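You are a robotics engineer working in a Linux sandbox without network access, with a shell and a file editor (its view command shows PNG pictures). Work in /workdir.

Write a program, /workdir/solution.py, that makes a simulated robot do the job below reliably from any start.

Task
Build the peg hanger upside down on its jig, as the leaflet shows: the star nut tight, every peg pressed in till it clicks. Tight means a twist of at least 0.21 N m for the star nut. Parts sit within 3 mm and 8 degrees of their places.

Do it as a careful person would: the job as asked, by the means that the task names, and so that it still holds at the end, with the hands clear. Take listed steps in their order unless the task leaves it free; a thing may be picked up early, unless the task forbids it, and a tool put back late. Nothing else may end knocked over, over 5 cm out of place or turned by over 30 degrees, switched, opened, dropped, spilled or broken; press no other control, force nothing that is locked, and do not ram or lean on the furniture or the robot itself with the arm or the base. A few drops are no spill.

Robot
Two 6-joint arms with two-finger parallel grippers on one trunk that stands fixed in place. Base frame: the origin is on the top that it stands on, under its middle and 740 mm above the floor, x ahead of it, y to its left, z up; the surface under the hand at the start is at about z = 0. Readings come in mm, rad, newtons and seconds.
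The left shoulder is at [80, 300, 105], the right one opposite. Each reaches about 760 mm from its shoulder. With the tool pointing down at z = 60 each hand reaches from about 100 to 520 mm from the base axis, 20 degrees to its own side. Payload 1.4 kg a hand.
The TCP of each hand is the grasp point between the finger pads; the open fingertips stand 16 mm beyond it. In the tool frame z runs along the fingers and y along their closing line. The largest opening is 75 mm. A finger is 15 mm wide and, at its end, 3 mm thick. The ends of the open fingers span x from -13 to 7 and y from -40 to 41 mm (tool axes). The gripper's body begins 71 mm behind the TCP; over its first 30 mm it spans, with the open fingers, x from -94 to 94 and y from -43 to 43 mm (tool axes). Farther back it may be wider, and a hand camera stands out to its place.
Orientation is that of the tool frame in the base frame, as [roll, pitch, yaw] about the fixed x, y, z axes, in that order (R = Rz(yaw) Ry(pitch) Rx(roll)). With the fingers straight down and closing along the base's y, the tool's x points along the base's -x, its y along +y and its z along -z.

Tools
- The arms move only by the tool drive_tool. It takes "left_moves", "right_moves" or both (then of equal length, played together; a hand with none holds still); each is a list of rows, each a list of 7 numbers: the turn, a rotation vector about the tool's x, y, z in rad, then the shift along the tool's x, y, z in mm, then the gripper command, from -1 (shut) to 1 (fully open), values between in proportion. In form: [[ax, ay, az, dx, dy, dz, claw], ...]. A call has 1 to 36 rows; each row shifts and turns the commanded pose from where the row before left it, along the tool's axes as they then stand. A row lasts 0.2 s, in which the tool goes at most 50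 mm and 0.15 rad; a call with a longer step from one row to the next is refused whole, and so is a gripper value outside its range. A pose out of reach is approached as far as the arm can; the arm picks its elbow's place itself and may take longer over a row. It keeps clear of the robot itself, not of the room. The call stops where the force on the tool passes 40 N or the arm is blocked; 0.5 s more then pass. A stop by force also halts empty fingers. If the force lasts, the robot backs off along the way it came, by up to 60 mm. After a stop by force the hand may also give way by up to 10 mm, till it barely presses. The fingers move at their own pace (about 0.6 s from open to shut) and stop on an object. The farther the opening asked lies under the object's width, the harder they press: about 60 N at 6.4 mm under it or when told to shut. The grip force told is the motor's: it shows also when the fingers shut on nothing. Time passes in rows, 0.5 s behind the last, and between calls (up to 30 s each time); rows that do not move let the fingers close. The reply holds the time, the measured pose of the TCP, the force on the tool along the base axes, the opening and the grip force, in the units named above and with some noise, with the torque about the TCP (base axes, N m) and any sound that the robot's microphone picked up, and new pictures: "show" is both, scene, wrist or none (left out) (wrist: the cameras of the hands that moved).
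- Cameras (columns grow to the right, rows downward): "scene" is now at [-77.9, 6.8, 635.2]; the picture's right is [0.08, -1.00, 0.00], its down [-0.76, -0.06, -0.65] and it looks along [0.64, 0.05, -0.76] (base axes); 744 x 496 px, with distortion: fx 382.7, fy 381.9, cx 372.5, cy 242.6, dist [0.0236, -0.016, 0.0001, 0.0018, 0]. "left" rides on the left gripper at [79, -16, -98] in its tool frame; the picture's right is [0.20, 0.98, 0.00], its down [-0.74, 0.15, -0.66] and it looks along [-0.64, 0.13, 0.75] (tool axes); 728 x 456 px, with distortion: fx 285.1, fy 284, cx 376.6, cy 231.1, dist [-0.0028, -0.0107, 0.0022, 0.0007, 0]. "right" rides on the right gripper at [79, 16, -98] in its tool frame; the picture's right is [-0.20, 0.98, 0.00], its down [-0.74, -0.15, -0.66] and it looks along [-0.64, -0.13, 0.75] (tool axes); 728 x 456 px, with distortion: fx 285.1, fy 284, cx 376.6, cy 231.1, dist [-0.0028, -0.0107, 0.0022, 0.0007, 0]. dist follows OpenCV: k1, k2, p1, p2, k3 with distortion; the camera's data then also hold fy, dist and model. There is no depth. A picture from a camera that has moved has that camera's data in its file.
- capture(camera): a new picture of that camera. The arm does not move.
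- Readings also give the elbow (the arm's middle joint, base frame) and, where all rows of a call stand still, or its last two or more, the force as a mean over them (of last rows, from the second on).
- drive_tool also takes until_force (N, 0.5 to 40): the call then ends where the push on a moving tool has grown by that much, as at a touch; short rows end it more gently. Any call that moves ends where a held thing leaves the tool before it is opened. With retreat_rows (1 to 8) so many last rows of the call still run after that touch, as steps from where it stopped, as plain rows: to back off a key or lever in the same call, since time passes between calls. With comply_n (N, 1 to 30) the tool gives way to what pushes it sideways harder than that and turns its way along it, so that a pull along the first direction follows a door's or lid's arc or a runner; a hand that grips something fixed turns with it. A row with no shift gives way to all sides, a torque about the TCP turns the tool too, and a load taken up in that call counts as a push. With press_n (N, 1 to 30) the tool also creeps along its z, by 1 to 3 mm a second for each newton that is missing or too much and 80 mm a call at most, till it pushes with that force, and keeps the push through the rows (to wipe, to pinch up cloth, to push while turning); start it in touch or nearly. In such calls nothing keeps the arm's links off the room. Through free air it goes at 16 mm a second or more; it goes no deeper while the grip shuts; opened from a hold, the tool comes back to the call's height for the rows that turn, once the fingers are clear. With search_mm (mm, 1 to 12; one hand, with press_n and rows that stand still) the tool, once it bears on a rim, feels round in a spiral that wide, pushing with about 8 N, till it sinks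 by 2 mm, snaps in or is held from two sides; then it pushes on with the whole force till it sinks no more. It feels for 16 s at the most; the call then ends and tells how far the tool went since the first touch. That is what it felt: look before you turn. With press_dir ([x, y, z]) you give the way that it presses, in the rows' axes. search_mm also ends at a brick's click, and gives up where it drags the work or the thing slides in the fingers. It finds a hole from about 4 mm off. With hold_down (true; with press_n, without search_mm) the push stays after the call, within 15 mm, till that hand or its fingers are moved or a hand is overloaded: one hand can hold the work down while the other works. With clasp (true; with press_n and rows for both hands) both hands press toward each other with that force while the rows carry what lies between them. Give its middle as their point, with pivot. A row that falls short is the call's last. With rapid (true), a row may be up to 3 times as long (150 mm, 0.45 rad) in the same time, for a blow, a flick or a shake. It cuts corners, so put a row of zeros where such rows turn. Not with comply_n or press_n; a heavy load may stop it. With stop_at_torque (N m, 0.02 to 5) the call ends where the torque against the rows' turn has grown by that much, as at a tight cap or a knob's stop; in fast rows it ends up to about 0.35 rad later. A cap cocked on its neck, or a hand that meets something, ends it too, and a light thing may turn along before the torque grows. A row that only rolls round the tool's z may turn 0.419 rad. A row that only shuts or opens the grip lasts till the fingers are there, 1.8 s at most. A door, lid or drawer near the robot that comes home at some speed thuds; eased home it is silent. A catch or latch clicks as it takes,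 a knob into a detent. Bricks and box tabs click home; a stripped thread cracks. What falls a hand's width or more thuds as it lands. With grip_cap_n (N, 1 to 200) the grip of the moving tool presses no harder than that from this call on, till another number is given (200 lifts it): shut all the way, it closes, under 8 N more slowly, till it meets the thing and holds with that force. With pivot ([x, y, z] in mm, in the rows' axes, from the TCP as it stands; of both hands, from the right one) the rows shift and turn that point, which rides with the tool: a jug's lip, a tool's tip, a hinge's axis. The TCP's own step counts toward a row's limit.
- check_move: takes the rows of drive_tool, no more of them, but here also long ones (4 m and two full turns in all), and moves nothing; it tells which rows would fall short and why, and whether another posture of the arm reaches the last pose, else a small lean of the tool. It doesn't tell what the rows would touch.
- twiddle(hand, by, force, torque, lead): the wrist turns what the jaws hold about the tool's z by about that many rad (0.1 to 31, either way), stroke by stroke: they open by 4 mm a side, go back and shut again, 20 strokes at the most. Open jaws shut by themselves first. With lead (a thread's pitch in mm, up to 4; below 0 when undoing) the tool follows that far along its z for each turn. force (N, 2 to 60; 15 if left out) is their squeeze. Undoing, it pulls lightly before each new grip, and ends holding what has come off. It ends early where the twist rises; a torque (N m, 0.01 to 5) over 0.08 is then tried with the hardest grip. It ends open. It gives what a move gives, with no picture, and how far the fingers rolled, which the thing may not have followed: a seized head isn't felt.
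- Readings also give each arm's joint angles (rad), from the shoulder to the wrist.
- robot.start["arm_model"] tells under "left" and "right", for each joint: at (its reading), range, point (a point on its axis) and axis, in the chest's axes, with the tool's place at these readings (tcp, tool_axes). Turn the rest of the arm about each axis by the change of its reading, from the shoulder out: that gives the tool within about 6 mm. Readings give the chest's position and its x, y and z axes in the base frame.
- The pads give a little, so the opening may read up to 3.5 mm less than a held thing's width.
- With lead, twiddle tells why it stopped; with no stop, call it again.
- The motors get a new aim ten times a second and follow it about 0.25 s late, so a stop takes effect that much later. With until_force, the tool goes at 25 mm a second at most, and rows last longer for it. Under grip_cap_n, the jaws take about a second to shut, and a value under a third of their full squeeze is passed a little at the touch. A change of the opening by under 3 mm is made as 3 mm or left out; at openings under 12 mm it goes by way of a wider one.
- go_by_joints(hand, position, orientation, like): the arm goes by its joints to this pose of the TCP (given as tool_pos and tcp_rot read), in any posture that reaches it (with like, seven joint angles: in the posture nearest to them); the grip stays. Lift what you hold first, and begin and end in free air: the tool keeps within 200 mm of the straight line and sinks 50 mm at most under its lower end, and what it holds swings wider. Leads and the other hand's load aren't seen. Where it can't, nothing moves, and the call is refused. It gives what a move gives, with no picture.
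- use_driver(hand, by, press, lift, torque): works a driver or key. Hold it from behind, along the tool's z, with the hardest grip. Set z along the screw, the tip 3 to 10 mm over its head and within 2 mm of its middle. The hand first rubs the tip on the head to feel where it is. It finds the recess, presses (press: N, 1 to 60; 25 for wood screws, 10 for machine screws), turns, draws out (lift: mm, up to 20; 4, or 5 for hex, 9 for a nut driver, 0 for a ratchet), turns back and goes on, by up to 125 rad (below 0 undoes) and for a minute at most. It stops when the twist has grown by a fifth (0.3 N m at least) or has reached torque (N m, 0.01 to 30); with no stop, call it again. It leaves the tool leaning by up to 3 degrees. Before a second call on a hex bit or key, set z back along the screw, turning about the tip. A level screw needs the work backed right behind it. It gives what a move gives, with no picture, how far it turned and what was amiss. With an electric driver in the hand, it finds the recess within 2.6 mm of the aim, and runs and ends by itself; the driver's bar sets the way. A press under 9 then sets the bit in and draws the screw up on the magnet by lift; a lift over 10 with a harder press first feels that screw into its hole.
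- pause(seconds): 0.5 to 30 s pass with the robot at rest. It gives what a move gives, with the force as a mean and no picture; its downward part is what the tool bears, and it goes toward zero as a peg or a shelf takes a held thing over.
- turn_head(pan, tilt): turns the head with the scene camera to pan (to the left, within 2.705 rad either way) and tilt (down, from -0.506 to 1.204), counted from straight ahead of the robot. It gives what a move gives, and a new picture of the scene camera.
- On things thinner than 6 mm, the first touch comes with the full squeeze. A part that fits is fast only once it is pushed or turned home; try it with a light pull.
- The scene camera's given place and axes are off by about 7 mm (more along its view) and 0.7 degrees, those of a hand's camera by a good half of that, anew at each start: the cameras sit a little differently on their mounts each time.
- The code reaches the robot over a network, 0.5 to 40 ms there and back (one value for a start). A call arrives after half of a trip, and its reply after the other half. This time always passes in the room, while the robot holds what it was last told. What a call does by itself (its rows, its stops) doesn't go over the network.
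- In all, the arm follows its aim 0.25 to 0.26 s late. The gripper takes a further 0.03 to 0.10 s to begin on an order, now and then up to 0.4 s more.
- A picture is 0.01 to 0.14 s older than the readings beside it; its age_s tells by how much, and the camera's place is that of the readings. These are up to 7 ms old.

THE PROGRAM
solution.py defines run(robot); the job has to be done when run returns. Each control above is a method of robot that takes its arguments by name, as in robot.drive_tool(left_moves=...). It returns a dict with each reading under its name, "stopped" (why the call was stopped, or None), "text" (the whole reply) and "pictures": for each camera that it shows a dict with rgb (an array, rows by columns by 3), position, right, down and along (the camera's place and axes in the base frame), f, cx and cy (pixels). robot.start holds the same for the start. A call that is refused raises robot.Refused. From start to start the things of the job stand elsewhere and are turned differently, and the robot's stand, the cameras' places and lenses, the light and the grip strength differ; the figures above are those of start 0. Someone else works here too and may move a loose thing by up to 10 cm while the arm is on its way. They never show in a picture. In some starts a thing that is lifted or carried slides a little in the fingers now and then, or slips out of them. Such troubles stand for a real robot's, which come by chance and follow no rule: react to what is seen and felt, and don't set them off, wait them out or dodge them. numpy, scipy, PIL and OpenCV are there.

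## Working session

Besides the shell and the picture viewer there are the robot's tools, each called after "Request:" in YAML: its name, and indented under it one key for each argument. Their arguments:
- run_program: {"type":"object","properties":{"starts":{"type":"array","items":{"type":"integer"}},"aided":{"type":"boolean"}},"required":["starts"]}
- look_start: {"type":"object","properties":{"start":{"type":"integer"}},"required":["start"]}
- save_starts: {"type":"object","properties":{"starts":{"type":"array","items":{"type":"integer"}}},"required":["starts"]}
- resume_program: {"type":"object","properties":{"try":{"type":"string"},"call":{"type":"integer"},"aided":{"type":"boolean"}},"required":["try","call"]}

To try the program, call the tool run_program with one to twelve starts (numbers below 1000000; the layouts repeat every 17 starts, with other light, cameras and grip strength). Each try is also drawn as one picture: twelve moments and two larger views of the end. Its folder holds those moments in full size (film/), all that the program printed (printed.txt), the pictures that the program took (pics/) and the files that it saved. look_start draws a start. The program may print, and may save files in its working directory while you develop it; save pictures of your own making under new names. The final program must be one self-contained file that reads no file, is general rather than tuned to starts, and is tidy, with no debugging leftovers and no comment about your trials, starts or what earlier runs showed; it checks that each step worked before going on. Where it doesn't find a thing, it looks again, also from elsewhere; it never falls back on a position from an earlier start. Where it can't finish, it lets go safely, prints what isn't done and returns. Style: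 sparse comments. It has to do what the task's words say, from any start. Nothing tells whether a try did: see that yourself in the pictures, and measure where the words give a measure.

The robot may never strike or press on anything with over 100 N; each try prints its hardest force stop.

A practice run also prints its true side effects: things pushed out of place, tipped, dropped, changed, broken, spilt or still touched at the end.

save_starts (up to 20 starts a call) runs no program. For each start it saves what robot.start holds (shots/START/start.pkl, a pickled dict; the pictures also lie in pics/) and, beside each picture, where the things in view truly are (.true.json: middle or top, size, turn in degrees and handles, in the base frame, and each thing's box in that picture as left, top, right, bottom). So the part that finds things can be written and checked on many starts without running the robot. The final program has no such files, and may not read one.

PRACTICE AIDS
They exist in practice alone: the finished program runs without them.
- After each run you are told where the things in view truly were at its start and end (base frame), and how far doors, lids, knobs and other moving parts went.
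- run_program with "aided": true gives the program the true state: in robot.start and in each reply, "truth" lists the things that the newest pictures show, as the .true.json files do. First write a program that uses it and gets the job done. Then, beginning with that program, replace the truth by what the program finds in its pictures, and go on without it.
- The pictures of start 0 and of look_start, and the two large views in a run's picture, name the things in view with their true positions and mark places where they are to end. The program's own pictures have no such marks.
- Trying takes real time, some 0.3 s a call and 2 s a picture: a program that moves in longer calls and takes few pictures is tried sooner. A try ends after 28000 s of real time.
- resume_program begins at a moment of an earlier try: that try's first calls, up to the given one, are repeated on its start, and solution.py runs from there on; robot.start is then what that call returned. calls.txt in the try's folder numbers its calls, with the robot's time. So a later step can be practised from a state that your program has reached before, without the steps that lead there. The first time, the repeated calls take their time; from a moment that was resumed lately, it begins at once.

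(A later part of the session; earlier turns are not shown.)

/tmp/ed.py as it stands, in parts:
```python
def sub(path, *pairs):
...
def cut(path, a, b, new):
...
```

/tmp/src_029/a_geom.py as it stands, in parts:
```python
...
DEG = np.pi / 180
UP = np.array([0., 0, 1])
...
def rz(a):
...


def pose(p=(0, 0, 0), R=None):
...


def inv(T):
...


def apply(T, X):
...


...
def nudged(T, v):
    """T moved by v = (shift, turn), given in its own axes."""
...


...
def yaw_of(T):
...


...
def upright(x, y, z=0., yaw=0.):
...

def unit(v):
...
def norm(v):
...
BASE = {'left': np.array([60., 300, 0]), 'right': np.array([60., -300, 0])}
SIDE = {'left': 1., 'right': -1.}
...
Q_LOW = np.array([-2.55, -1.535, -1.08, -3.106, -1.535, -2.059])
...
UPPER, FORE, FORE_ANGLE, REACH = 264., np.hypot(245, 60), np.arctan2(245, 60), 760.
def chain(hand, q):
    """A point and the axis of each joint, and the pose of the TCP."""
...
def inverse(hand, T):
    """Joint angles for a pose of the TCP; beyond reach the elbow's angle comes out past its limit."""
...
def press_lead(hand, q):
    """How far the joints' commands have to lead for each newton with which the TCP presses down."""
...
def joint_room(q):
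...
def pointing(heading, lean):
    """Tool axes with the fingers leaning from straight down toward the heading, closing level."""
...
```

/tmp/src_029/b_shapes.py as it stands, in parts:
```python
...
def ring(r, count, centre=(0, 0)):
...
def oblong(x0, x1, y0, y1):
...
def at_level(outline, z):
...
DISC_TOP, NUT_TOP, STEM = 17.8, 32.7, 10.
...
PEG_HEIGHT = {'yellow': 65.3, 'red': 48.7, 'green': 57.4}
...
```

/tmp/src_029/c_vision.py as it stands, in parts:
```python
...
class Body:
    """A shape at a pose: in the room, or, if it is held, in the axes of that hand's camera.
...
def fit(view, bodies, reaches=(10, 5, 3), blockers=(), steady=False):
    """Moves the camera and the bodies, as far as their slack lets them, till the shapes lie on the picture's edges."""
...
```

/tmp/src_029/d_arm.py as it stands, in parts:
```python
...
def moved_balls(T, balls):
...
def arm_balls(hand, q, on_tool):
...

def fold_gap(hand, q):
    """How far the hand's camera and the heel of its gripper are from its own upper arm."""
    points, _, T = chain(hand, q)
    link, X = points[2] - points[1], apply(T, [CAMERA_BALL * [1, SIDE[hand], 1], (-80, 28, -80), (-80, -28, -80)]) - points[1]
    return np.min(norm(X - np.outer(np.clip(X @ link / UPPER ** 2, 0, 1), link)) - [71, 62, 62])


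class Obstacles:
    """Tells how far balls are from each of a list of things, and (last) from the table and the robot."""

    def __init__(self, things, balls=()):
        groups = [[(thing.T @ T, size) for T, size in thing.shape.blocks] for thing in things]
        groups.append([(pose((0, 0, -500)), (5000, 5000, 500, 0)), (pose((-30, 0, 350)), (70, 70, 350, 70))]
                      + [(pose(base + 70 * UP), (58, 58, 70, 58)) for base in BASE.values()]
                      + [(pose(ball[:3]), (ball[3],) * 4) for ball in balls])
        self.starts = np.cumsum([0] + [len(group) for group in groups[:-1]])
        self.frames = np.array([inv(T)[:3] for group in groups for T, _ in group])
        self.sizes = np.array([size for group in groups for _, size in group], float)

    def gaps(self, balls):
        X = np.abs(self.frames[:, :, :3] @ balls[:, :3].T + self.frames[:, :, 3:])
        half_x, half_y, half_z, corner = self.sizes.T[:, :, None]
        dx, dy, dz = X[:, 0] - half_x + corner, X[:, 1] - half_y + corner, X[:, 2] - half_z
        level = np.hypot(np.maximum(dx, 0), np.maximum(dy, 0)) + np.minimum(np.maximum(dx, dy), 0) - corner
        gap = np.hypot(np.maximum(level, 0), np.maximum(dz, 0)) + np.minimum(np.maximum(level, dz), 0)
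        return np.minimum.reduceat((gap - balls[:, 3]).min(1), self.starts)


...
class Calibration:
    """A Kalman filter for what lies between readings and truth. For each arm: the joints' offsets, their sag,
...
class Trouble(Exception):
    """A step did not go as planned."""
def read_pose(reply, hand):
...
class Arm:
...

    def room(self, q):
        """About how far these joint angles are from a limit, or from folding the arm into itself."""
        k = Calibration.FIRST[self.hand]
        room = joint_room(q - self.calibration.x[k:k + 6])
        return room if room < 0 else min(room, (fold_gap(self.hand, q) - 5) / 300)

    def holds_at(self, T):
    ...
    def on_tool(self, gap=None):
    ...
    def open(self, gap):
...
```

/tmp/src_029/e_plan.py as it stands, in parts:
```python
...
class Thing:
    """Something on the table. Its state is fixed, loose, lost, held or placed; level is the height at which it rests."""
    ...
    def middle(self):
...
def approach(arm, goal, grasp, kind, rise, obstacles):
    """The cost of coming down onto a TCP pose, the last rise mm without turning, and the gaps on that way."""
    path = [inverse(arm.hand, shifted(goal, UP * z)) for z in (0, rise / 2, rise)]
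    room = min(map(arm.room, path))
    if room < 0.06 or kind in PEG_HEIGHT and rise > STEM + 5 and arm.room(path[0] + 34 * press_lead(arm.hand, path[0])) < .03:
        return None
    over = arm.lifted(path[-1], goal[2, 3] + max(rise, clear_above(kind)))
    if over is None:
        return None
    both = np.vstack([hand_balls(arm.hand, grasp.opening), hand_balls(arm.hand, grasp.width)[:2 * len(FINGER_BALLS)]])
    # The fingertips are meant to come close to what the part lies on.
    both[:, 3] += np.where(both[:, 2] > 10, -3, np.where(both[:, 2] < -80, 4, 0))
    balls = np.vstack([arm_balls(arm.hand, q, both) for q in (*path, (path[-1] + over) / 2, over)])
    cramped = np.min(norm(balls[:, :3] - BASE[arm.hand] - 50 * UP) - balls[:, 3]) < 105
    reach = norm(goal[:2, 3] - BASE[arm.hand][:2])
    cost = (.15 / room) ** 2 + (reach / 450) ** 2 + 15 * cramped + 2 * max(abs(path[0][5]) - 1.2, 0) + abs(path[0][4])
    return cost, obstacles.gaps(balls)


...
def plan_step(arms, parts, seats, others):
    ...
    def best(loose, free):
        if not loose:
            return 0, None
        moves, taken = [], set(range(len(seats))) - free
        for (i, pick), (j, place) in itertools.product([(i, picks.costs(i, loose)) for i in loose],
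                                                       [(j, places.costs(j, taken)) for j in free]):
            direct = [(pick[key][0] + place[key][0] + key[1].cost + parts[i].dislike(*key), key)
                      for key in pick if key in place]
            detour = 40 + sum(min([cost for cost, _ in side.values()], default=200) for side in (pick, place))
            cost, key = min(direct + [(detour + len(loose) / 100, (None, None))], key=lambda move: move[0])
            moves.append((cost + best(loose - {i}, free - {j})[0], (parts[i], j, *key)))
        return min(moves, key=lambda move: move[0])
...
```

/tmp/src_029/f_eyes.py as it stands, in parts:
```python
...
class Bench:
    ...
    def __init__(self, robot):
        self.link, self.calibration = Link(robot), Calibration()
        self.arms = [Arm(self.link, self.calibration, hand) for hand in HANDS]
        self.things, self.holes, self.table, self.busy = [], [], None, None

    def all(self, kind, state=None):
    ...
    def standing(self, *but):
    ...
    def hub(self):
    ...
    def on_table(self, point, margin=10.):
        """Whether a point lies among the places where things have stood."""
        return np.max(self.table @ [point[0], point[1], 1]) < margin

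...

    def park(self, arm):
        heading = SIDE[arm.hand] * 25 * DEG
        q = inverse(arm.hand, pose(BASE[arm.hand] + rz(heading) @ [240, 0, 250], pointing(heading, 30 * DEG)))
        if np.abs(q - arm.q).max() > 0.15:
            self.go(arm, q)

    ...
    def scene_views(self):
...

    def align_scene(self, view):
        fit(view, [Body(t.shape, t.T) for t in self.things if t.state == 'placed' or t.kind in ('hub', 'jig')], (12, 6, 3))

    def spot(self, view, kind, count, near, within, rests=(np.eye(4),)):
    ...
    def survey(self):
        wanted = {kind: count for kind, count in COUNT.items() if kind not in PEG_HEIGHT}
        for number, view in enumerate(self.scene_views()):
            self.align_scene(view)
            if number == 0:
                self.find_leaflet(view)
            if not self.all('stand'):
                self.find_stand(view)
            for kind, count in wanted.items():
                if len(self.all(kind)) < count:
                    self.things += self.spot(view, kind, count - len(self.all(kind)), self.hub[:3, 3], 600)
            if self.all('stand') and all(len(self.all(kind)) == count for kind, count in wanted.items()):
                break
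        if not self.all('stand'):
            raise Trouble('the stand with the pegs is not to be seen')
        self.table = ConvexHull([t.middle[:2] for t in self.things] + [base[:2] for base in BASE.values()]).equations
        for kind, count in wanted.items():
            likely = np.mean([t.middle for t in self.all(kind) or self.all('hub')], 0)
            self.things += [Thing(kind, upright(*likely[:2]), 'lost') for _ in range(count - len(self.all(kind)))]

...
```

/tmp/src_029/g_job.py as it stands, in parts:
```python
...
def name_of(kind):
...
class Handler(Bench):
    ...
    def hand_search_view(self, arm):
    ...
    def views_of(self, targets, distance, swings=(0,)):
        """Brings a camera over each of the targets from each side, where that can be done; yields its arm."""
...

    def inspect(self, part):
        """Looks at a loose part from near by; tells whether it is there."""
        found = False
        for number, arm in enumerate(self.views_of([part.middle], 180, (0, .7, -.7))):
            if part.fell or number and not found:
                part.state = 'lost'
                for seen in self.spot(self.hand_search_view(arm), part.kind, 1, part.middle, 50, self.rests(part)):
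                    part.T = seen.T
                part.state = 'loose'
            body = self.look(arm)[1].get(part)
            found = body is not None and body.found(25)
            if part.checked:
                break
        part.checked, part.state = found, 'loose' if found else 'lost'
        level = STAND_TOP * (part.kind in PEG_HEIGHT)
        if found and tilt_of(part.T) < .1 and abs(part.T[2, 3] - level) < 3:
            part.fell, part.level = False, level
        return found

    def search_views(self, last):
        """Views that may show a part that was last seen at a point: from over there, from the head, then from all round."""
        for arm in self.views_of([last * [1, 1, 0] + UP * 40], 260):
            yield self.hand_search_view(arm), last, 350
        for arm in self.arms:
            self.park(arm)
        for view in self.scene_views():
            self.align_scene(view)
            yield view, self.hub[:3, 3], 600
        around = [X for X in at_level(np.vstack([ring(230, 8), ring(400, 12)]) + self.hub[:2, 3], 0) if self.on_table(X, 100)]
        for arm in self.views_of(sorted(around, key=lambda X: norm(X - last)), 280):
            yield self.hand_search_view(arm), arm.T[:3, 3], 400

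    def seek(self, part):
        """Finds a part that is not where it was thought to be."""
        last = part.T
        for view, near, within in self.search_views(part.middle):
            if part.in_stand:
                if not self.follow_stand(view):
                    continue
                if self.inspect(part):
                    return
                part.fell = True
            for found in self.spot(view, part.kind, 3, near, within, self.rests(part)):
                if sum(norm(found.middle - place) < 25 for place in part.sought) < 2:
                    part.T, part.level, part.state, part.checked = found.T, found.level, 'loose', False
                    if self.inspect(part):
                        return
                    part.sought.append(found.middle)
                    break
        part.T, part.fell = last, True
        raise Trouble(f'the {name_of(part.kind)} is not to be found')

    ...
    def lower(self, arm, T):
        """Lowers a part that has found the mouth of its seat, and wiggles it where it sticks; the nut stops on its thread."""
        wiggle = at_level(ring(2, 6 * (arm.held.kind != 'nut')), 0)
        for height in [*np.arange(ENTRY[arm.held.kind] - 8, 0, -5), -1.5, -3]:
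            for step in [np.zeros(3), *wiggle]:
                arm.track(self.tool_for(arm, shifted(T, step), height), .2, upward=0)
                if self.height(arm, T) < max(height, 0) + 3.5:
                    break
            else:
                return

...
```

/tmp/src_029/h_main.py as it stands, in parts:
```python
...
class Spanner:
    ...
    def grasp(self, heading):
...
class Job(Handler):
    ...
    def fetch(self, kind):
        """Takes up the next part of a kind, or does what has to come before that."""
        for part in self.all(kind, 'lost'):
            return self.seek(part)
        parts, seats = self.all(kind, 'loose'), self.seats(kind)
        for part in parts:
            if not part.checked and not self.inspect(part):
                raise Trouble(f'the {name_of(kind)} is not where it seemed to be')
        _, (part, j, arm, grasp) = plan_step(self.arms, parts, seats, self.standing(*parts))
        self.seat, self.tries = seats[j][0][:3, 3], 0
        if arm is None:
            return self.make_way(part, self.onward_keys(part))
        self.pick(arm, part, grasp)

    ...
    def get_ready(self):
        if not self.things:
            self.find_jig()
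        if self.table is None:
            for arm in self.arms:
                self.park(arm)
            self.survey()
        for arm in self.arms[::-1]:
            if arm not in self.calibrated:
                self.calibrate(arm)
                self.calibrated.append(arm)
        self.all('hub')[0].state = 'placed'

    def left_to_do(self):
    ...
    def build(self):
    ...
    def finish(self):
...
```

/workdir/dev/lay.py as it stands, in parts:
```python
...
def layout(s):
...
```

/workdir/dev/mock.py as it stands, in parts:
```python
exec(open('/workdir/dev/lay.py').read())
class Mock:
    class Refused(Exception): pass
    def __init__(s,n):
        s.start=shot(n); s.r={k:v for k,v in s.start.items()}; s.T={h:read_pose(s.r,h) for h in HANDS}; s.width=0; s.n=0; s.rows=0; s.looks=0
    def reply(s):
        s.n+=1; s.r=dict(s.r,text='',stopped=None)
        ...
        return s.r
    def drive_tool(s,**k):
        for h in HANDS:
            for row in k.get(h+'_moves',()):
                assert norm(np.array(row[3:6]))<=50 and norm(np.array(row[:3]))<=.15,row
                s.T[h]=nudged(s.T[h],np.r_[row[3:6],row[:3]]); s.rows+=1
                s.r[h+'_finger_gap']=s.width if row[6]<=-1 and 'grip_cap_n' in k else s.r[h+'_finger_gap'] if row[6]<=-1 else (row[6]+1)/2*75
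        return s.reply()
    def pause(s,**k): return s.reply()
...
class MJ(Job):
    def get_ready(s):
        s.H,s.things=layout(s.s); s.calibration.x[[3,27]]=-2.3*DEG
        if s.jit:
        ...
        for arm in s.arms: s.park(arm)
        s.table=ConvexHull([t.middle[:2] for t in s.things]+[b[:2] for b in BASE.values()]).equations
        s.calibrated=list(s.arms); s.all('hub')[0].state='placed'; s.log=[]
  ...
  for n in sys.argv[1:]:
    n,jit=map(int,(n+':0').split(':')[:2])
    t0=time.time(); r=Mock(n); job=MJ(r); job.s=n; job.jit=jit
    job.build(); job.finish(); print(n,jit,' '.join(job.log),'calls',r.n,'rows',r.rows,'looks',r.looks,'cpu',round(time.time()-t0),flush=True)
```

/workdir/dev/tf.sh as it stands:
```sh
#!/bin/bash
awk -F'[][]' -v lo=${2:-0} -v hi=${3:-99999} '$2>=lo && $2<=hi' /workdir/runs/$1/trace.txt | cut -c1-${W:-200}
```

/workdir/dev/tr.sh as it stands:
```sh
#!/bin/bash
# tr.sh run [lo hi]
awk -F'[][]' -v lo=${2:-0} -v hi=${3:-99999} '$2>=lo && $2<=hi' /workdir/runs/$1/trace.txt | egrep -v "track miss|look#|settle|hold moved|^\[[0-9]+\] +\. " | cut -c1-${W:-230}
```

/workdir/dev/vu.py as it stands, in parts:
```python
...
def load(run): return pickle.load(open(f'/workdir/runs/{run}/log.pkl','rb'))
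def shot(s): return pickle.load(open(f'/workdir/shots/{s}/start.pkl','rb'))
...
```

```bash
cd /workdir && W=150 dev/tf.sh 030_start96 227 237 | cut -c1-150;  W=150 dev/tf.sh 030_start96 252 262 | cut -c1-150; W=150 dev/tf.sh 030_start96 278 285 | cut -c1-150; python - <<'E'
import pickle,numpy as np
C=pickle.load(open('/workdir/runs/030_start85/calls.pkl','rb'))
for i in range(576,590):
    t,kw,r=C[i]; print(i+1,t,len(kw.get('left_moves',[])),r.get('left_tool_pos'),r.get('left_force'),r['stopped'] and r['stopped'][:40],'snap' in r['text'])
E
W=200 dev/tr.sh 030_start85 540 600 | egrep "PICK|PRESS"; for d in 027_start* ; do :; done; grep -h -c "lock disc does not" runs/02[5-7]*/trace.txt | tr '\n' ' '
```

```text
[227]       track miss [ 0.6  0.1 -1.2  0.4  0.3  0.0] lead [ 0.7 -0.1  0.3] F [ 2.4 -0.9  0.7]
[227]    . dab off [0.47, 0.23, -6.67] F [ 2.4 -0.9  0.7]
[228]       track miss [ 0.4  0.4 -1.4 -0.1 -0.1  0.1] lead [ 0.6 -0.2  0.2] F [ 1.1 -1.5  1.3]
[229]       track miss [-0.2 -0.6 -1.0  0.0 -0.1 -0.2] lead [ 0.5 -0.2  0.1] F [ 5.3 -4.4  3.8]
[230]       track miss [ 1.1  0.7  3.1 -0.5 -0.7  0.0] lead [ 0.6 -0.1  0.0] F [ 6.2 -5.4  5.1]
[231]       track miss [ 0.2 -0.4  7.6 -0.5 -0.6 -0.0] lead [ 0.4 -0.2 -0.0] F [ 3.1 -0.5  8.4]
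[232]       track miss [-1.7  0.2  7.8 -0.5 -0.6  0.0] lead [ 0.4 -0.1 -0.1] F [ 2.2 -2.1  6.5]
[233]       track miss [-0.6 -1.1  7.9 -0.8 -1.0  0.1] lead [ 0.7 -0.2 -0.1] F [ 0.5 -1.3  4.4]
[234]       track miss [ 1.6 -0.9  8.0 -0.8 -0.9  0.1] lead [ 0.8  0.1 -0.1] F [-1.9 -0.5  0.0]
[235]       track miss [ 1.6 -0.5  7.8 -0.7 -0.9 -0.2] lead [ 0.5  0.3 -0.1] F [-3.6  3.8 -0.3]
[236]       track miss [ 0.8  1.4  7.6 -0.6 -0.7 -0.1] lead [ 0.2  0.4 -0.1] F [-1.9  2.1  1.7]
[237]       track miss [-0.5  1.5  7.6 -0.1 -0.2 -0.0] lead [-0.0  0.1 -0.0] F [-4.7  3.3  1.0]
[237]    feel_in left 16.4
[237] TROUBLE the lock disc does not go down on its seat
[252]       track miss [-0.0 -0.7  0.5 -0.1 -0.1 -0.1] lead [ 0.4 -1.3  2.4] F [ 0.5  0.8 -2.2]
[252]    . dab off [-0.02, -0.72, -4.99] F [ 0.5  0.8 -2.2]
[253]       track miss [ 0.2 -0.6  0.8 -0.2 -0.1 -0.1] lead [ 0.4 -1.2  2.3] F [ 1.3 -2.5  1.5]
[254]       track miss [-0.6  0.0  1.7 -0.1 -0.1 -0.1] lead [ 0.3 -1.0  2.2] F [-2.2  3.1 -2.2]
[255]       track miss [-0.1 -1.0  3.1 -0.3 -0.3 -0.1] lead [ 0.5 -1.0  2.2] F [ 3.9 -4.0  4.9]
[256]       track miss [ 0.3 -0.6  7.8 -0.4 -0.4  0.0] lead [ 0.5 -0.8  2.1] F [ 3.0 -2.4  5.6]
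[257]       track miss [-1.1  0.2  7.8 -0.3 -0.3  0.0] lead [ 0.5 -0.7  2.1] F [ 3.1 -2.4  4.2]
[258]       track miss [-0.2 -1.3  7.9 -0.6 -0.7 -0.1] lead [ 0.7 -0.8  2.1] F [ 0.5 -1.4  2.8]
[259]       track miss [ 1.6 -1.2  7.8 -0.8 -0.8 -0.1] lead [ 0.7 -0.5  2.0] F [-2.2  0.7  0.8]
[260]       track miss [ 1.9 -0.5  7.6 -0.6 -0.7 -0.3] lead [ 0.4 -0.2  2.0] F [-1.5  2.7  0.8]
[261]       track miss [ 1.0  1.2  7.6 -0.6 -0.6 -0.2] lead [ 0.0 -0.1  2.1] F [-1.0  2.3  0.3]
[262]       track miss [-0.4  1.4  7.7 -0.5 -0.4 -0.2] lead [-0.2 -0.3  2.1] F [-2.3  3.0 -0.3]
[262]    feel_in left 16.6
[262] TROUBLE the lock disc does not go down on its seat
[278]       track miss [ 0.7 -0.4  0.7 -0.0  0.1  0.1] lead [ 2.6 -0.5  0.3] F [ 0.5 -1.5  0.8]
[278]    . dab off [0.65, -0.4, -4.83] F [ 0.5 -1.5  0.8]
[279]       track miss [ 0.5 -0.5  1.6 -0.0  0.1  0.1] lead [ 2.6 -0.4  0.3] F [-0.3 -2.8  1.1]
[280]       track miss [ 0.3 -0.3 -0.8  0.2  0.2  0.0] lead [ 2.4 -0.3  0.3] F [ 3.1 -2.1  1.1]
[281]       track miss [ 0.5 -0.4 -1.7  0.2  0.3  0.0] lead [ 2.4 -0.2  0.2] F [ 2.3 -3.4  1.4]
[282]       track miss [ 0.2 -0.2 -2.2  0.3  0.3  0.1] lead [ 2.3 -0.1  0.1] F [ 6.3 -5.8  2.8]
[283]       track miss [ 0.1 -0.5 -2.2 -0.1 -0.1 -0.1] lead [ 2.3 -0.1  0.1] F [ 1.5 -2.8  0.4]
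[284]       track miss [ 0.7 -0.1  1.4 -0.1 -0.1 -0.1] lead [ 2.4  0.0 -0.0] F [ 2.8 -3.8  4.7]
[285]       track miss [ 0.3 -0.2  3.0 -0.3 -0.4 -0.1] lead [ 2.2  0.0 -0.0] F [ 2.6 -2.4  3.2]
[285]    feel_in left 0.0
577 capture 0 None None None False
578 drive_tool 1 [261.3, 120.7, 152.3] [-0.2, -2.2, 0.3] None False
579 drive_tool 1 [260.4, 120.8, 150.0] [4.8, -2.5, 2.9] None False
580 drive_tool 1 [261.4, 121.0, 148.3] [0.6, -2.6, 4.6] None False
581 drive_tool 1 [261.0, 121.2, 147.9] [2.0, -3.9, 4.9] None False
582 drive_tool 1 [260.9, 121.6, 146.4] [-1.5, 1.7, 2.9] None False
583 drive_tool 1 [261.4, 121.9, 145.0] [0.3, -1.5, 8.5] None False
584 drive_tool 1 [261.2, 122.0, 143.8] [-2.0, -0.2, 7.6] None False
585 drive_tool 1 [261.0, 122.4, 142.8] [0.7, -1.2, 13.9] None False
586 drive_tool 1 [261.4, 120.3, 141.0] [0.4, 0.2, -0.2] stopped in row 1 (left hand): the force  True
587 drive_tool 3 [260.9, 123.3, 138.6] [0.5, -0.8, 18.2] None False
588 drive_tool 7 [261.6, 120.4, 140.2] [1.4, -2.3, 3.2] None False
589 drive_tool 1 [261.4, 120.2, 140.2] [0.3, -0.3, 1.4] None False
590 drive_tool 1 [260.8, 120.6, 139.9] [0.2, 0.5, 0.0] None False
[541] PICK left yellow[178, -238, 15]86 lean 25 w 16 at [ 3.4 -0.0 31.1] heading 180 real 731
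[589]    PRESS True height 0.2
[591] PICK right yellow[284, -192, 15]86 lean 35 w 16 at [-4.3  0.0 30.5] heading 0 real 794
0 0 0 0 0 0 0 0 0 0 0 0 0 0 0 0 0 1 
```

```bash
cd /workdir && cat /tmp/ed.py && cat > /tmp/e4.py <<'E'
import sys; sys.path.insert(0,'/tmp')
from ed import *
cut('src/d_arm.py','def fold_gap(hand, q):','class Obstacles:','''def fold_gap(hand, q, gap):
    """How far the hand is from where the robot stops it short of the arm's own foot, shoulder and upper arm."""
    points, axes, T = chain(hand, q)
    side = np.array([(-3, gap / 2 - 3, -2, 14), (0, gap / 2 + 17, -54, 10), (-41, gap / 2 - 15, -61, 42), (-83, 32, -72, 15), (-3, 35, -70, 10)])
    balls = moved_balls(T, np.vstack([side, side * [1, -1, 1, 1], (85, -18 * SIDE[hand], -112, 15)]))
    along, ahead = unit(points[2] - points[1]), np.cross(axes[1], UP)
    body = [BASE[hand] + (0, y, 42) for y in (-69, 69)] + [points[1] - 6 * ahead - 5 * UP]
    body += [points[1] + s * along + x * np.cross(axes[1], along) for x, s in ((4, 35), (-13, 68), (0, 120), (0, 170))]
    return np.min(norm(balls[:, None, :3] - body) - balls[:, 3:] - [43, 43, 52, 42, 51, 46, 46])


def stretch_gap(q):
    """How much farther the wrist could get from the shoulder."""
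    return (UPPER + FORE) * (np.cos((Q_LOW[2] + FORE_ANGLE) / 2) - np.cos((q[2] + FORE_ANGLE) / 2))


''')
sub('src/d_arm.py',('''    def room(self, q):
        """About how far these joint angles are from a limit, or from folding the arm into itself."""
        k = Calibration.FIRST[self.hand]
        room = joint_room(q - self.calibration.x[k:k + 6])
        return room if room < 0 else min(room, (fold_gap(self.hand, q) - 5) / 300)
''','''    def room(self, q, gap=None):
        """About how far these joint angles are from a limit, from full stretch, or from folding the arm into itself."""
        k = Calibration.FIRST[self.hand]
        q = q - self.calibration.x[k:k + 6]
        room = joint_room(q)
        return room if room < 0 else min(room, stretch_gap(q) / 100, fold_gap(self.hand, q, gap or self.gap) / 150)
'''))
E
python /tmp/e4.py; cat > /tmp/t.py <<'E'
exec(open('/workdir/dev/vu.py').read())
B,OK=pickle.load(open('/tmp/sc.pkl','rb'))
m=np.array([fold_gap(h,(a+b)/2,g) for h,g,a,b,_ in B]); print(np.percentile(m,[0,1,5,25,50,75,95,99,99.8,100]).round(1))
t=time.time(); o=np.array([fold_gap(h,q,g) for h,g,q in OK[::5]]); print(np.percentile(o,[0,.5,2]),(time.time()-t)/len(o)*1e6)
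for run,ns in (('030_start85',(653,673,682)),('030_start90',(103,112))):
    C=pickle.load(open(f'/workdir/runs/{run}/calls.pkl','rb'))
    for n in ns:
        t,kw,r=C[n-1]; h='left' if 'left_moves' in kw else 'right'; print(round(fold_gap(h,inverse(h,read_pose(r,h)),r[h+'_finger_gap']),1),end=' ')
E
python /tmp/t.py; grep -n "fold_gap\|\.room" src/*.py
```

```text
def sub(path, *pairs):
    s = open(path).read()
    for a, b in pairs:
        assert s.count(a) == 1, (path, s.count(a), a)
        s = s.replace(a, b)
    open(path, 'w').write(s)
def cut(path, a, b, new):
    s = open(path).read(); i = s.index(a); j = s.index(b, i) if b else len(s)
    open(path, 'w').write(s[:i] + new + s[j:])
[-18.1  -8.1  -5.5  -2.3  -0.6   1.4   4.4   6.5   8.6  42.5]
[-17.22  -4.48  -1.09] 147.0096920371486
0.9 3.1 2.0 -1.6 -2.4 src/d_arm.py:39:def fold_gap(hand, q, gap):
src/d_arm.py:195:        return room if room < 0 else min(room, stretch_gap(q) / 100, fold_gap(self.hand, q, gap or self.gap) / 150)
src/d_arm.py:295:        T, least = forward(self.hand, q), min(0.05, self.room(q) - 1e-6)
src/d_arm.py:300:            if self.room(higher) > least:
src/e_plan.py:100:    room = min(map(arm.room, path))
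src/e_plan.py:101:    if room < 0.06 or kind in PEG_HEIGHT and rise > STEM + 5 and arm.room(path[0] + 34 * press_lead(arm.hand, path[0])) < .03:
src/e_plan.py:184:    gaps = np.array([min(obstacles.gaps(b).min(), 3 * fold_gap(arm.hand, q) - 25) for b, q in zip(balls, samples)])
src/e_plan.py:204:        if all(q is not None and arm.room(q) > .01 for q in path[1:-1]):
src/e_plan.py:223:        if arm.room(q) > 0.06 and obstacles.gaps(arm_balls(arm.hand, q, arm.on_tool())).min() > gap:
```

```bash
cd /workdir && ls runs/029_start88/pics | grep scene.png | head -16 | tr '\n' ' '; python - <<'E'
import cv2,glob,numpy as np
f=sorted(glob.glob('/workdir/runs/029_start88/pics/*scene.png'))[1:7]
I=[cv2.resize(cv2.imread(x),(496,330)) for x in f]
cv2.imwrite('/tmp/s.png',np.vstack([np.hstack(I[:3]),np.hstack(I[3:])]))
E
```

```text
000_scene.png 004_scene.png 005_scene.png 006_scene.png 007_scene.png 008_scene.png 009_scene.png 010_scene.png 
```

View /tmp/s.png

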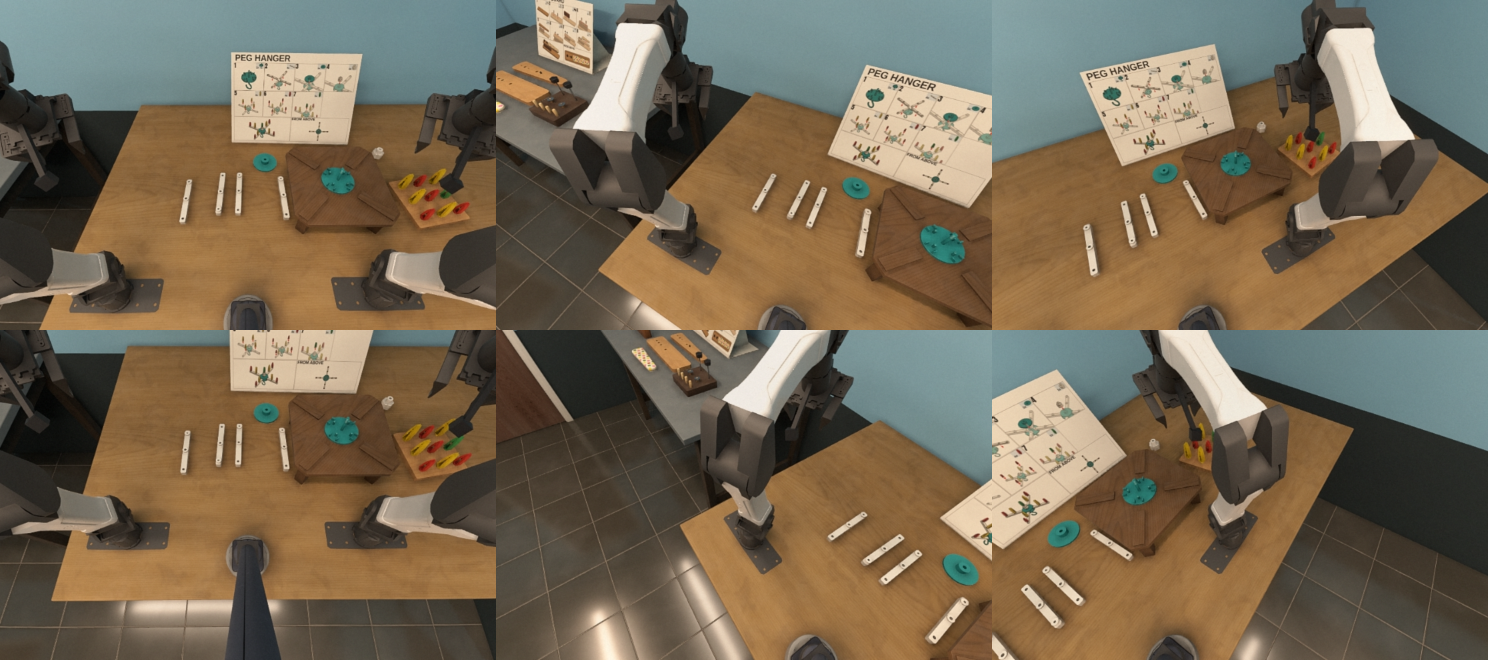

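```bash
cd /workdir && cat > /tmp/e5.py <<'E'
import sys; sys.path.insert(0,'/tmp')
from ed import *
sub('src/e_plan.py',
('    room = min(map(arm.room, path))\n','    room = min(arm.room(q, grasp.opening) for q in path)\n'),
('''    if room < 0.06 or kind in PEG_HEIGHT and rise > STEM + 5 and arm.room(path[0] + 34 * press_lead(arm.hand, path[0])) < .03:
''','''    if room < 0.06 or kind in PEG_HEIGHT and rise > STEM + 5 and arm.room(path[0] + 34 * press_lead(arm.hand, path[0]), 16) < .03:
'''),
('''    cramped = np.min(norm(balls[:, :3] - BASE[arm.hand] - 50 * UP) - balls[:, 3]) < 105
''',''),
(' + 15 * cramped',''),
('3 * fold_gap(arm.hand, q) - 25)','3 * fold_gap(arm.hand, q, arm.gap) - 12)'),
('if arm.room(q) > 0.06 and obstacles','if arm.room(q, arm.WIDEST) > 0.06 and obstacles'),
('''            detour = 40 + sum(min([cost for cost, _ in side.values()], default=200) for side in (pick, place))
''','''            detour = 40 + sum(min([cost for cost, _ in side.values()], default=200 + 50 * len(loose)) for side in (pick, place))
'''),
)
sub('src/f_eyes.py',
('self.things, self.holes, self.table, self.busy = [], [], None, None','self.things, self.holes, self.ground, self.busy = [], [], [], None'),
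('np.max(self.table @ [point[0], point[1], 1])','np.max(ConvexHull(self.ground).equations @ [point[0], point[1], 1])'),
('''    def park(self, arm):
        heading = SIDE[arm.hand] * 25 * DEG
        q = inverse(arm.hand, pose(BASE[arm.hand] + rz(heading) @ [240, 0, 250], pointing(heading, 30 * DEG)))
        if np.abs(q - arm.q).max() > 0.15:
''','''    def park(self, arm, outward=25):
        for turn in (0, 20, -20, 40):
            heading = SIDE[arm.hand] * (outward + turn) * DEG
            q = inverse(arm.hand, pose(BASE[arm.hand] + rz(heading) @ [240, 0, 250], pointing(heading, 30 * DEG)))
            if Obstacles(self.standing()).gaps(arm_balls(arm.hand, q, arm.on_tool())).min() > 20:
                break
        if np.abs(q - arm.q).max() > 0.15:
'''),
('''    def align_scene(self, view):
        fit(view, [Body(t.shape, t.T) for t in self.things if t.state == 'placed' or t.kind in ('hub', 'jig')], (12, 6, 3))
''','''    def overviews(self, parkings):
        """The head's views, lined up with what is known, with the arms parked at each of some headings."""
        for outward in parkings:
            for arm in self.arms:
                self.park(arm, outward)
            for view in self.scene_views():
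                known = [t for t in self.standing() if t.state == 'placed' or t.checked or t.kind in ('hub', 'jig')]
                fit(view, [Body(t.shape, t.T) for t in known], (12, 6, 3))
                yield view
'''),
('''        for number, view in enumerate(self.scene_views()):
            self.align_scene(view)
''','''        for number, view in enumerate(self.overviews((25, 60, -10))):
'''),
('''        self.table = ConvexHull([t.middle[:2] for t in self.things] + [base[:2] for base in BASE.values()]).equations
''','''        self.ground = [t.middle[:2] for t in self.things if t.kind not in ('bar', 'nut')] + [base[:2] for base in BASE.values()]
'''),
)
sub('src/g_job.py',
('''    def inspect(self, part):
''','''    def doubled(self, part):
        """Whether a part has been mistaken for another of its kind."""
        return any(t.kind == part.kind and norm(t.middle - part.middle) < 12 for t in self.standing(part))

    def inspect(self, part):
'''),
('''        part.checked, part.state = found, 'loose' if found else 'lost'
''','''        found = found and not self.doubled(part)
        part.checked, part.state = found, 'loose' if found else 'lost'
        self.ground += [part.middle[:2]] * found
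'''),
('''    def search_views(self, last):
        """Views that may show a part that was last seen at a point: from over there, from the head, then from all round."""
        for arm in self.views_of([last * [1, 1, 0] + UP * 40], 260):
            yield self.hand_search_view(arm), last, 350
        for arm in self.arms:
            self.park(arm)
        for view in self.scene_views():
            self.align_scene(view)
            yield view, self.hub[:3, 3], 600
''','''    def search_views(self, part):
        """Views that may show a lost part: from over its last place and its fellows, from the head, then from all round."""
        last = part.middle
        for near in [last] + [t.middle for t in self.all(part.kind, 'loose') if norm(t.middle - last) > 120][:2]:
            for arm in self.views_of([near * [1, 1, 0] + UP * 40], 260):
                yield self.hand_search_view(arm), near, 350
        for view in self.overviews([25]):
            yield view, self.hub[:3, 3], 600
'''),
('self.search_views(part.middle)','self.search_views(part)'),
("wiggle = at_level(ring(2, 6 * (arm.held.kind != 'nut')), 0)","wiggle = at_level(ring(2, 6)[[0, 3, 1, 4, 2, 5]], 0) if arm.held.kind != 'nut' else []"),
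)
sub('src/h_main.py',
('''        for part in self.all(kind, 'lost'):
            return self.seek(part)
        parts, seats = self.all(kind, 'loose'), self.seats(kind)
        for part in parts:
            if not part.checked and not self.inspect(part):
                raise Trouble(f'the {name_of(kind)} is not where it seemed to be')
''','''        for part in self.all(kind, 'loose'):
            if (not part.checked or self.doubled(part)) and not self.inspect(part) and part.in_stand:
                break
        for part in self.all(kind, 'lost'):
            return self.seek(part)
        parts, seats = self.all(kind, 'loose'), self.seats(kind)
'''),
('''        if self.table is None:
            for arm in self.arms:
                self.park(arm)
            self.survey()
''','''        if not self.ground:
            self.survey()
'''))
sub('dev/mock.py',
("s.table=ConvexHull([t.middle[:2] for t in s.things]+[b[:2] for b in BASE.values()]).equations","s.ground=[t.middle[:2] for t in s.things]+[b[:2] for b in BASE.values()]"),
("s.start=shot(n);","s.start=shot(0);"),
("s.T[h]=nudged(s.T[h],np.r_[row[3:6],row[:3]]); s.rows+=1\n","""T=nudged(s.T[h],np.r_[row[3:6],row[:3]]); s.rows+=1; q=inverse(h,T)
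                if joint_room(q)<0 or fold_gap(h,q,s.r[h+'_finger_gap'])<3: return dict(s.reply(),text=f'out of reach row {k[h+"_moves"].index(row)}')
                s.T[h]=T
"""),
("s.H,s.things=layout(s.s);","s.H,s.things=layout(s.s) if s.s<17 else random_layout(s.s);"),
("n,jit=map(int,(n+':0').split(':')[:2])","n,jit=map(int,(n+':0').split(':')[:2]); jit=jit or n*(n>16)"),
("    job.build(); job.finish(); print(n,jit,","    out=io.StringIO()\n    with contextlib.redirect_stdout(out): job.build(); job.finish()\n    msgs=collections.Counter(l.replace('Trying again: ','')[:46] for l in out.getvalue().splitlines() if 'built' not in l)\n    print(n,jit,'FAIL' if job.left_to_do() else 'ok',job.H[:2,3].round(),dict(msgs) or '',"),
("class Mock:","import io,contextlib,collections\nclass Mock:"),
)
E
python /tmp/e5.py && cat >> dev/lay.py <<'E'
def random_layout(seed):
    rng=np.random.default_rng(seed); U=rng.uniform
    stands=[(320,50,0)]*6+[(320,-50,0)]*3+[(320,150,0)]*2+[(320,-150,0),(320,250,0),(320,-250,0),(332,92,-45),(402,163,-45),(332,-92,45),(402,-163,45)]
    x,y,a=stands[rng.integers(len(stands))]; F=upright(x,y,0,a*DEG); H=F@upright(0,0,0,np.pi/4)
    pattern=[(t.kind,inv(layout(0)[1][[t.kind for t in layout(0)[1]].index('stand')].T)@t.T) for t in layout(0)[1] if t.kind in PEG_HEIGHT]
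    things=[Thing('hub',H,'fixed'),Thing('jig',H,'fixed'),Thing('leaflet',F@upright(0,0,0,U(-9,9)*DEG)@upright(U(215,256),U(-130,125)),'fixed')]
    def put(kind,x0,x1,y0,y1,yaw,spread):
        for k in range(3000):
            w=k/40; T=F@upright(U(x0-w,x1+w),U(y0-w,y1+w),0,(yaw+U(-spread,spread))*DEG)@upright(-62*(kind=='bar'),0); t=Thing(kind,T)
            balls=np.c_[apply(T,at_level(np.vstack([oblong(-78,78,-78,78),oblong(-78,78,0,0),oblong(0,0,-78,78)]),30)),np.zeros(12)] if kind=='stand' else moved_balls(T,t.shape.balls)
            g=Obstacles(things).gaps(balls+[0,0,5,0]); near=min(norm(balls[:,:2]-b[:2]).min() for b in BASE.values())
            keys=[apply(T@P,[0,0,0]) for _,P in pattern] if kind=='stand' else [t.middle]
            d=np.array([[norm((X-b)[:2]) for b in BASE.values()] for X in keys])
            if g[:-1].min()>8 and near>55 and d.min()>(93 if kind=='stand' else 150) and d.min(1).max()<660 and balls[:,0].min()>45: things.append(t); return t
        raise RuntimeError('no room')
    s=put('stand',-110,5,-350,-205,-90,37); things+=[Thing(k,s.T@P) for k,P in pattern]
    put('nut',85,212,-326,-141,0,180); put('disc',134,247,179,295,0,180)
    for k,yk in enumerate((180,262,335,415)): put('bar',-113,107,yk-30,yk+30,180*(k==2),30)
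    return H,things
E
cat > dev/mocks.sh <<'E'
#!/bin/bash
# mocks.sh out n...
out=$1; shift; export OMP_NUM_THREADS=1 OPENBLAS_NUM_THREADS=1
printf '%s\n' "$@" | xargs -P 2 -n 1 python /workdir/dev/mock.py > $out 2>&1
E
chmod +x dev/mocks.sh; time dev/mocks.sh /tmp/m0.txt 0 11 4 5 8 12 7 6; cat /tmp/m0.txt
```

```text
0 0 ok [320.  50.]  bL15 bL10 bL10 bL15 dL20 nR25 [L25 120] yR20 yL35 yR15 yR35 rL20 rR15 rR20 rL50 PUT[ 221. -189.   15.]t0 rL30 gR25 askew 0.02 calls 592 rows 2549 looks 121 cpu 30
11 0 ok [320.  50.]  bL30 bL10 bL5 bL15 dL20 nR25 [L25 120] yL40 yR20 yR25 yR15 rL30 rR20 rR15 rL50 PUT[ 303. -271.   15.]t0 rR25 gR25 askew -0.02 calls 588 rows 2472 looks 122 cpu 31
4 0 ok [320.  50.]  bL10 bL15 bL10 bL15 dL20 nR25 [L25 120] yL35 yR20 yR35 yR15 rL20 rR5 rR20 rL35 gR25 askew -0.01 calls 549 rows 2354 looks 113 cpu 27
5 0 ok [320. -50.]  bR15 bL15 bL30 bL5 PUT[112. -45.   0.]t0 bR10 dL25 nR15 [R25 120] yR15 yR20 yR15 yR25 rR15 rR30 rR20 rR20 gR25 askew -0.00 calls 567 rows 2371 looks 118 cpu 36
8 0 ok [320.  50.]  bL20 bL15 bL5 bL10 dL20 nR30 [L25 120] yR35 yR15 yL40 yR25 rR20 rR15 rR25 rL50 PUT[ 194. -225.   15.]t0 rL30 gR25 askew -0.00 calls 593 rows 2549 looks 123 cpu 28
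12 0 ok [320. -50.]  bL30 bL15 bL45 bR15 dL25 nR20 [R25 120] yR15 yR20 yR25 yR20 rR15 rR20 rR30 rR20 gR25 askew 0.00 calls 547 rows 2300 looks 113 cpu 27
7 0 ok [320. -50.]  bR15 bL35 bL15 bL30 dL25 nR15 [R25 120] yR15 yR20 yR25 yR20 rR15 rR20 rR30 rR20 gR25 askew -0.02 calls 549 rows 2255 looks 114 cpu 27
6 0 ok [320.  50.]  bL5 bL10 bL10 bL15 dL20 nR25 [L25 120] yR30 yR20 yR35 yR15 rR20 rL30 rR15 rR30 gR30 askew 0.01 calls 549 rows 2286 looks 113 cpu 27
real	2m3.723s
user	3m56.370s
sys	0m0.394s
```

```bash
cd /workdir && timeout 570 dev/mocks.sh /tmp/m1.txt $(seq 100 135); grep -c " ok " /tmp/m1.txt; egrep "FAIL|\{|Error|DRAG" /tmp/m1.txt | cut -c1-330
```

```text
33
101 101 ok [320.  50.]  bL10 bL0 bL10 bL15 dL20 DRAGTrue[ 22. -39.] nR20 [L20 120] yR20 yR25 yL35 yR20 rL25 rR15 rR20 rR25 gR30 askew -0.02 calls 563 rows 2373 looks 116 cpu 41
104 104 ok [320. 250.]  bL10 bL5 bL10 DRAGTrue[-69.  40.] bL-20 dL15 nL15 [L10 120] yL20 yL25 yL15 yL15 rL20 rL20 rL15 rL15 gL20 askew -0.01 calls 552 rows 2217 looks 116 cpu 36
109 109 ok [320. 150.]  bL15 bL10 bL10 DRAGTrue[-22.  39.] bL5 dL20 nL30 [L15 120] yL20 yL20 yL30 yR35 rL20 rL25 rR20 rR35 gL35 askew -0.01 calls 559 rows 2339 looks 116 cpu 31
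116 116 ok [320.  50.]  bL15 bL10 bL10 DRAGTrue[-69.  40.] bL10 dL20 nR25 [L20 120] yR20 yL25 yR25 yR20 rL20 rR15 rR20 rR30 gR25 askew 0.01 calls 563 rows 2388 looks 116 cpu 32
118 118 ok [320. -50.] {'the left arm was stopped on its way': 4} bL25 bL45 bL15 bL45 PUT[112. -45.   0.]t0 bR20 bR5 dL25 nR20 [R20 120] yR20 yR25 yR20 yR15 rR20 rR30 rR15 rR20 gR25 askew 0.02 calls 575 rows 2416 looks 119 cpu 36
122 122 ok [402. 163.] {'no free way for the right arm': 5} bL15 bL45 bL0 DRAGTrue[-120.    0.] bL10 dL45 nL15 [L25 120] yL20 yL20 yL20 yL25 rL20 rL25 rL30 rL15 gL25 askew 0.01 calls 550 rows 2272 looks 115 cpu 51
124 124 ok [402. 163.]  bL25 bL20 DRAGTrue[-80.   0.] bL20 DRAGTrue[-104.  -60.] bL0 dL45 nL20 [L30 120] yL20 yL25 yL20 yL25 rL20 rL35 rL20 rL30 gL25 askew 0.00 calls 569 rows 2408 looks 119 cpu 32
132 132 FAIL [402. 163.] {'no hand can get at the hanger arm': 11, 'Not done: hanger arm, hanger arm, lock disc, s': 1} bL20 bL30 DRAGFalse[0. 0.] DRAGFalse[0. 0.] DRAGFalse[0. 0.] DRAGFalse[0. 0.] DRAGFalse[0. 0.] DRAGFalse[0. 0.] DRAGFalse[0. 0.] DRAGFalse[0. 0.] DRAGFalse[0. 0.] DRAGFalse[0. 0.] DRAGFalse[0. 0.] calls 47 rows
133 133 ok [320. 150.]  bL15 bL10 bL15 DRAGTrue[39. 22.] bL0 dL20 nL35 [L20 120] yR20 yR30 yL25 yL15 rR15 rR30 rL20 rL25 gL35 askew -0.02 calls 557 rows 2337 looks 115 cpu 34
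```

```bash
cd /workdir && cp -r src /tmp/srcA && cat > /tmp/d.py <<'E'
import sys; n=int(sys.argv[1]); sys.argv=sys.argv[:1]; __name__='x'
exec(open('/workdir/dev/mock.py').read())
import traceback
cnt=[0]
def ti(s,*a):
    cnt[0]+=1
    if cnt[0]<3: print('T',a,[f.name for f in traceback.extract_stack()[-8:-1]],[(a.T[:3,3].round(),round(a.room(a.q),3),a.gap) for a in job.arms])
    if cnt[0]==3: raise SystemExit
    Exception.__init__(s,*a)
Trouble.__init__=ti
r=Mock(n); job=MJ(r); job.s=n; job.jit=n
try: job.build()
finally:
    print(job.log); print([(t.kind,t.middle[:2].round(),round(yaw_of(t.T)/DEG)) for t in job.things if t.state=='loose' and t.kind not in PEG_HEIGHT])
E
export OMP_NUM_THREADS=1; (python /tmp/d.py 118; python /tmp/d.py 132) > /tmp/a0 2>&1 & python /tmp/d.py 122 > /tmp/a1 2>&1; wait; cat /tmp/a0 /tmp/a1 | sed 's/array//g'
```

```text
T ('the left arm was stopped on its way',) ['advance', 'fetch', 'pick', 'pick', 'reach_round', 'go', 'follow'] [(([293., 349., 142.]), np.float64(0.063), 33.0), (([ 277., -401.,  250.]), np.float64(0.185), 75.0)]
Trying again: the left arm was stopped on its way
T ('the left arm was stopped on its way',) ['<module>', 'build', 'advance', 'mount', 'bring_over', 'go', 'follow'] [(([274., 373.,  63.]), np.float64(0.055), 14.5), (([ 277., -401.,  250.]), np.float64(0.185), 75.0)]
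Trying again: the left arm was stopped on its way
['bL25', 'bL45', 'bL15', 'bL45']
[('stand', ([ 269., -391.]), -77), ('nut', ([ 520., -291.]), 136), ('disc', ([459., 226.]), 65), ('bar', ([297., 132.]), 7)]
T ('no hand can get at the hanger arm',) ['<module>', 'build', 'advance', 'fetch', 'make_way'] [(([407.,  94., 164.]), np.float64(0.196), 28.5), (([ 278., -401.,  250.]), np.float64(0.208), 75.0)]
Trying again: no hand can get at the hanger arm
T ('no hand can get at the hanger arm',) ['<module>', 'build', 'advance', 'fetch', 'make_way'] [(([407.,  94., 164.]), np.float64(0.196), 28.5), (([ 278., -401.,  250.]), np.float64(0.208), 75.0)]
Trying again: no hand can get at the hanger arm
['bL20', 'bL30', 'DRAGFalse[0. 0.]', 'DRAGFalse[0. 0.]', 'DRAGFalse[0. 0.]']
[('stand', ([208., -17.]), -134), ('nut', ([442., -97.]), -122), ('disc', ([695., 238.]), -4), ('bar', ([696., 330.]), 128), ('bar', ([686., 427.]), -51)]
T ('no free way for the right arm',) ['<module>', 'build', 'advance', 'get_ready', 'park', 'go', 'route'] [(([278., 401., 250.]), np.float64(0.169), 75.0), (([ 404., -294.,  115.]), np.float64(0.098), 75.0)]
Trying again: no free way for the right arm
T ('no free way for the right arm',) ['<module>', 'build', 'advance', 'get_ready', 'park', 'go', 'route'] [(([275., 403., 253.]), np.float64(0.169), 75.0), (([ 404., -291.,  114.]), np.float64(0.098), 75.0)]
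Trying again: no free way for the right arm
Traceback (most recent call last):
  File "/tmp/d.py", line 12, in <module>
    try: job.build()
         ~~~~~~~~~^^
  File "/workdir/src/h_main.py", line 389, in build
    self.advance()
    ~~~~~~~~~~~~^^
  File "/workdir/src/h_main.py", line 362, in advance
    self.get_ready()
    ~~~~~~~~~~~~~~^^
  File "<string>", line 34, in get_ready
  File "/workdir/src/f_eyes.py", line 95, in park
    self.go(arm, q)
    ~~~~~~~^^^^^^^^
  File "/workdir/src/f_eyes.py", line 86, in go
    arm.follow(*route(arm, q, self.obstacles(arm)))
                ~~~~~^^^^^^^^^^^^^^^^^^^^^^^^^^^^^
  File "/workdir/src/e_plan.py", line 210, in route
    raise Trouble(f'no free way for the {arm.hand} arm')
          ~~~~~~~^^^^^^^^^^^^^^^^^^^^^^^^^^^^^^^^^^^^^^^
  File "/tmp/d.py", line 8, in ti
    if cnt[0]==3: raise SystemExit
                  ^^^^^^^^^^^^^^^^
SystemExit

During handling of the above exception, another exception occurred:

Traceback (most recent call last):
  File "/tmp/d.py", line 14, in <module>
    print(job.log); print([(t.kind,t.middle[:2].round(),round(yaw_of(t.T)/DEG)) for t in job.things if t.state=='loose' and t.kind not in PEG_HEIGHT])
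          ^^^^^^^
AttributeError: 'MJ' object has no attribute 'log'
```

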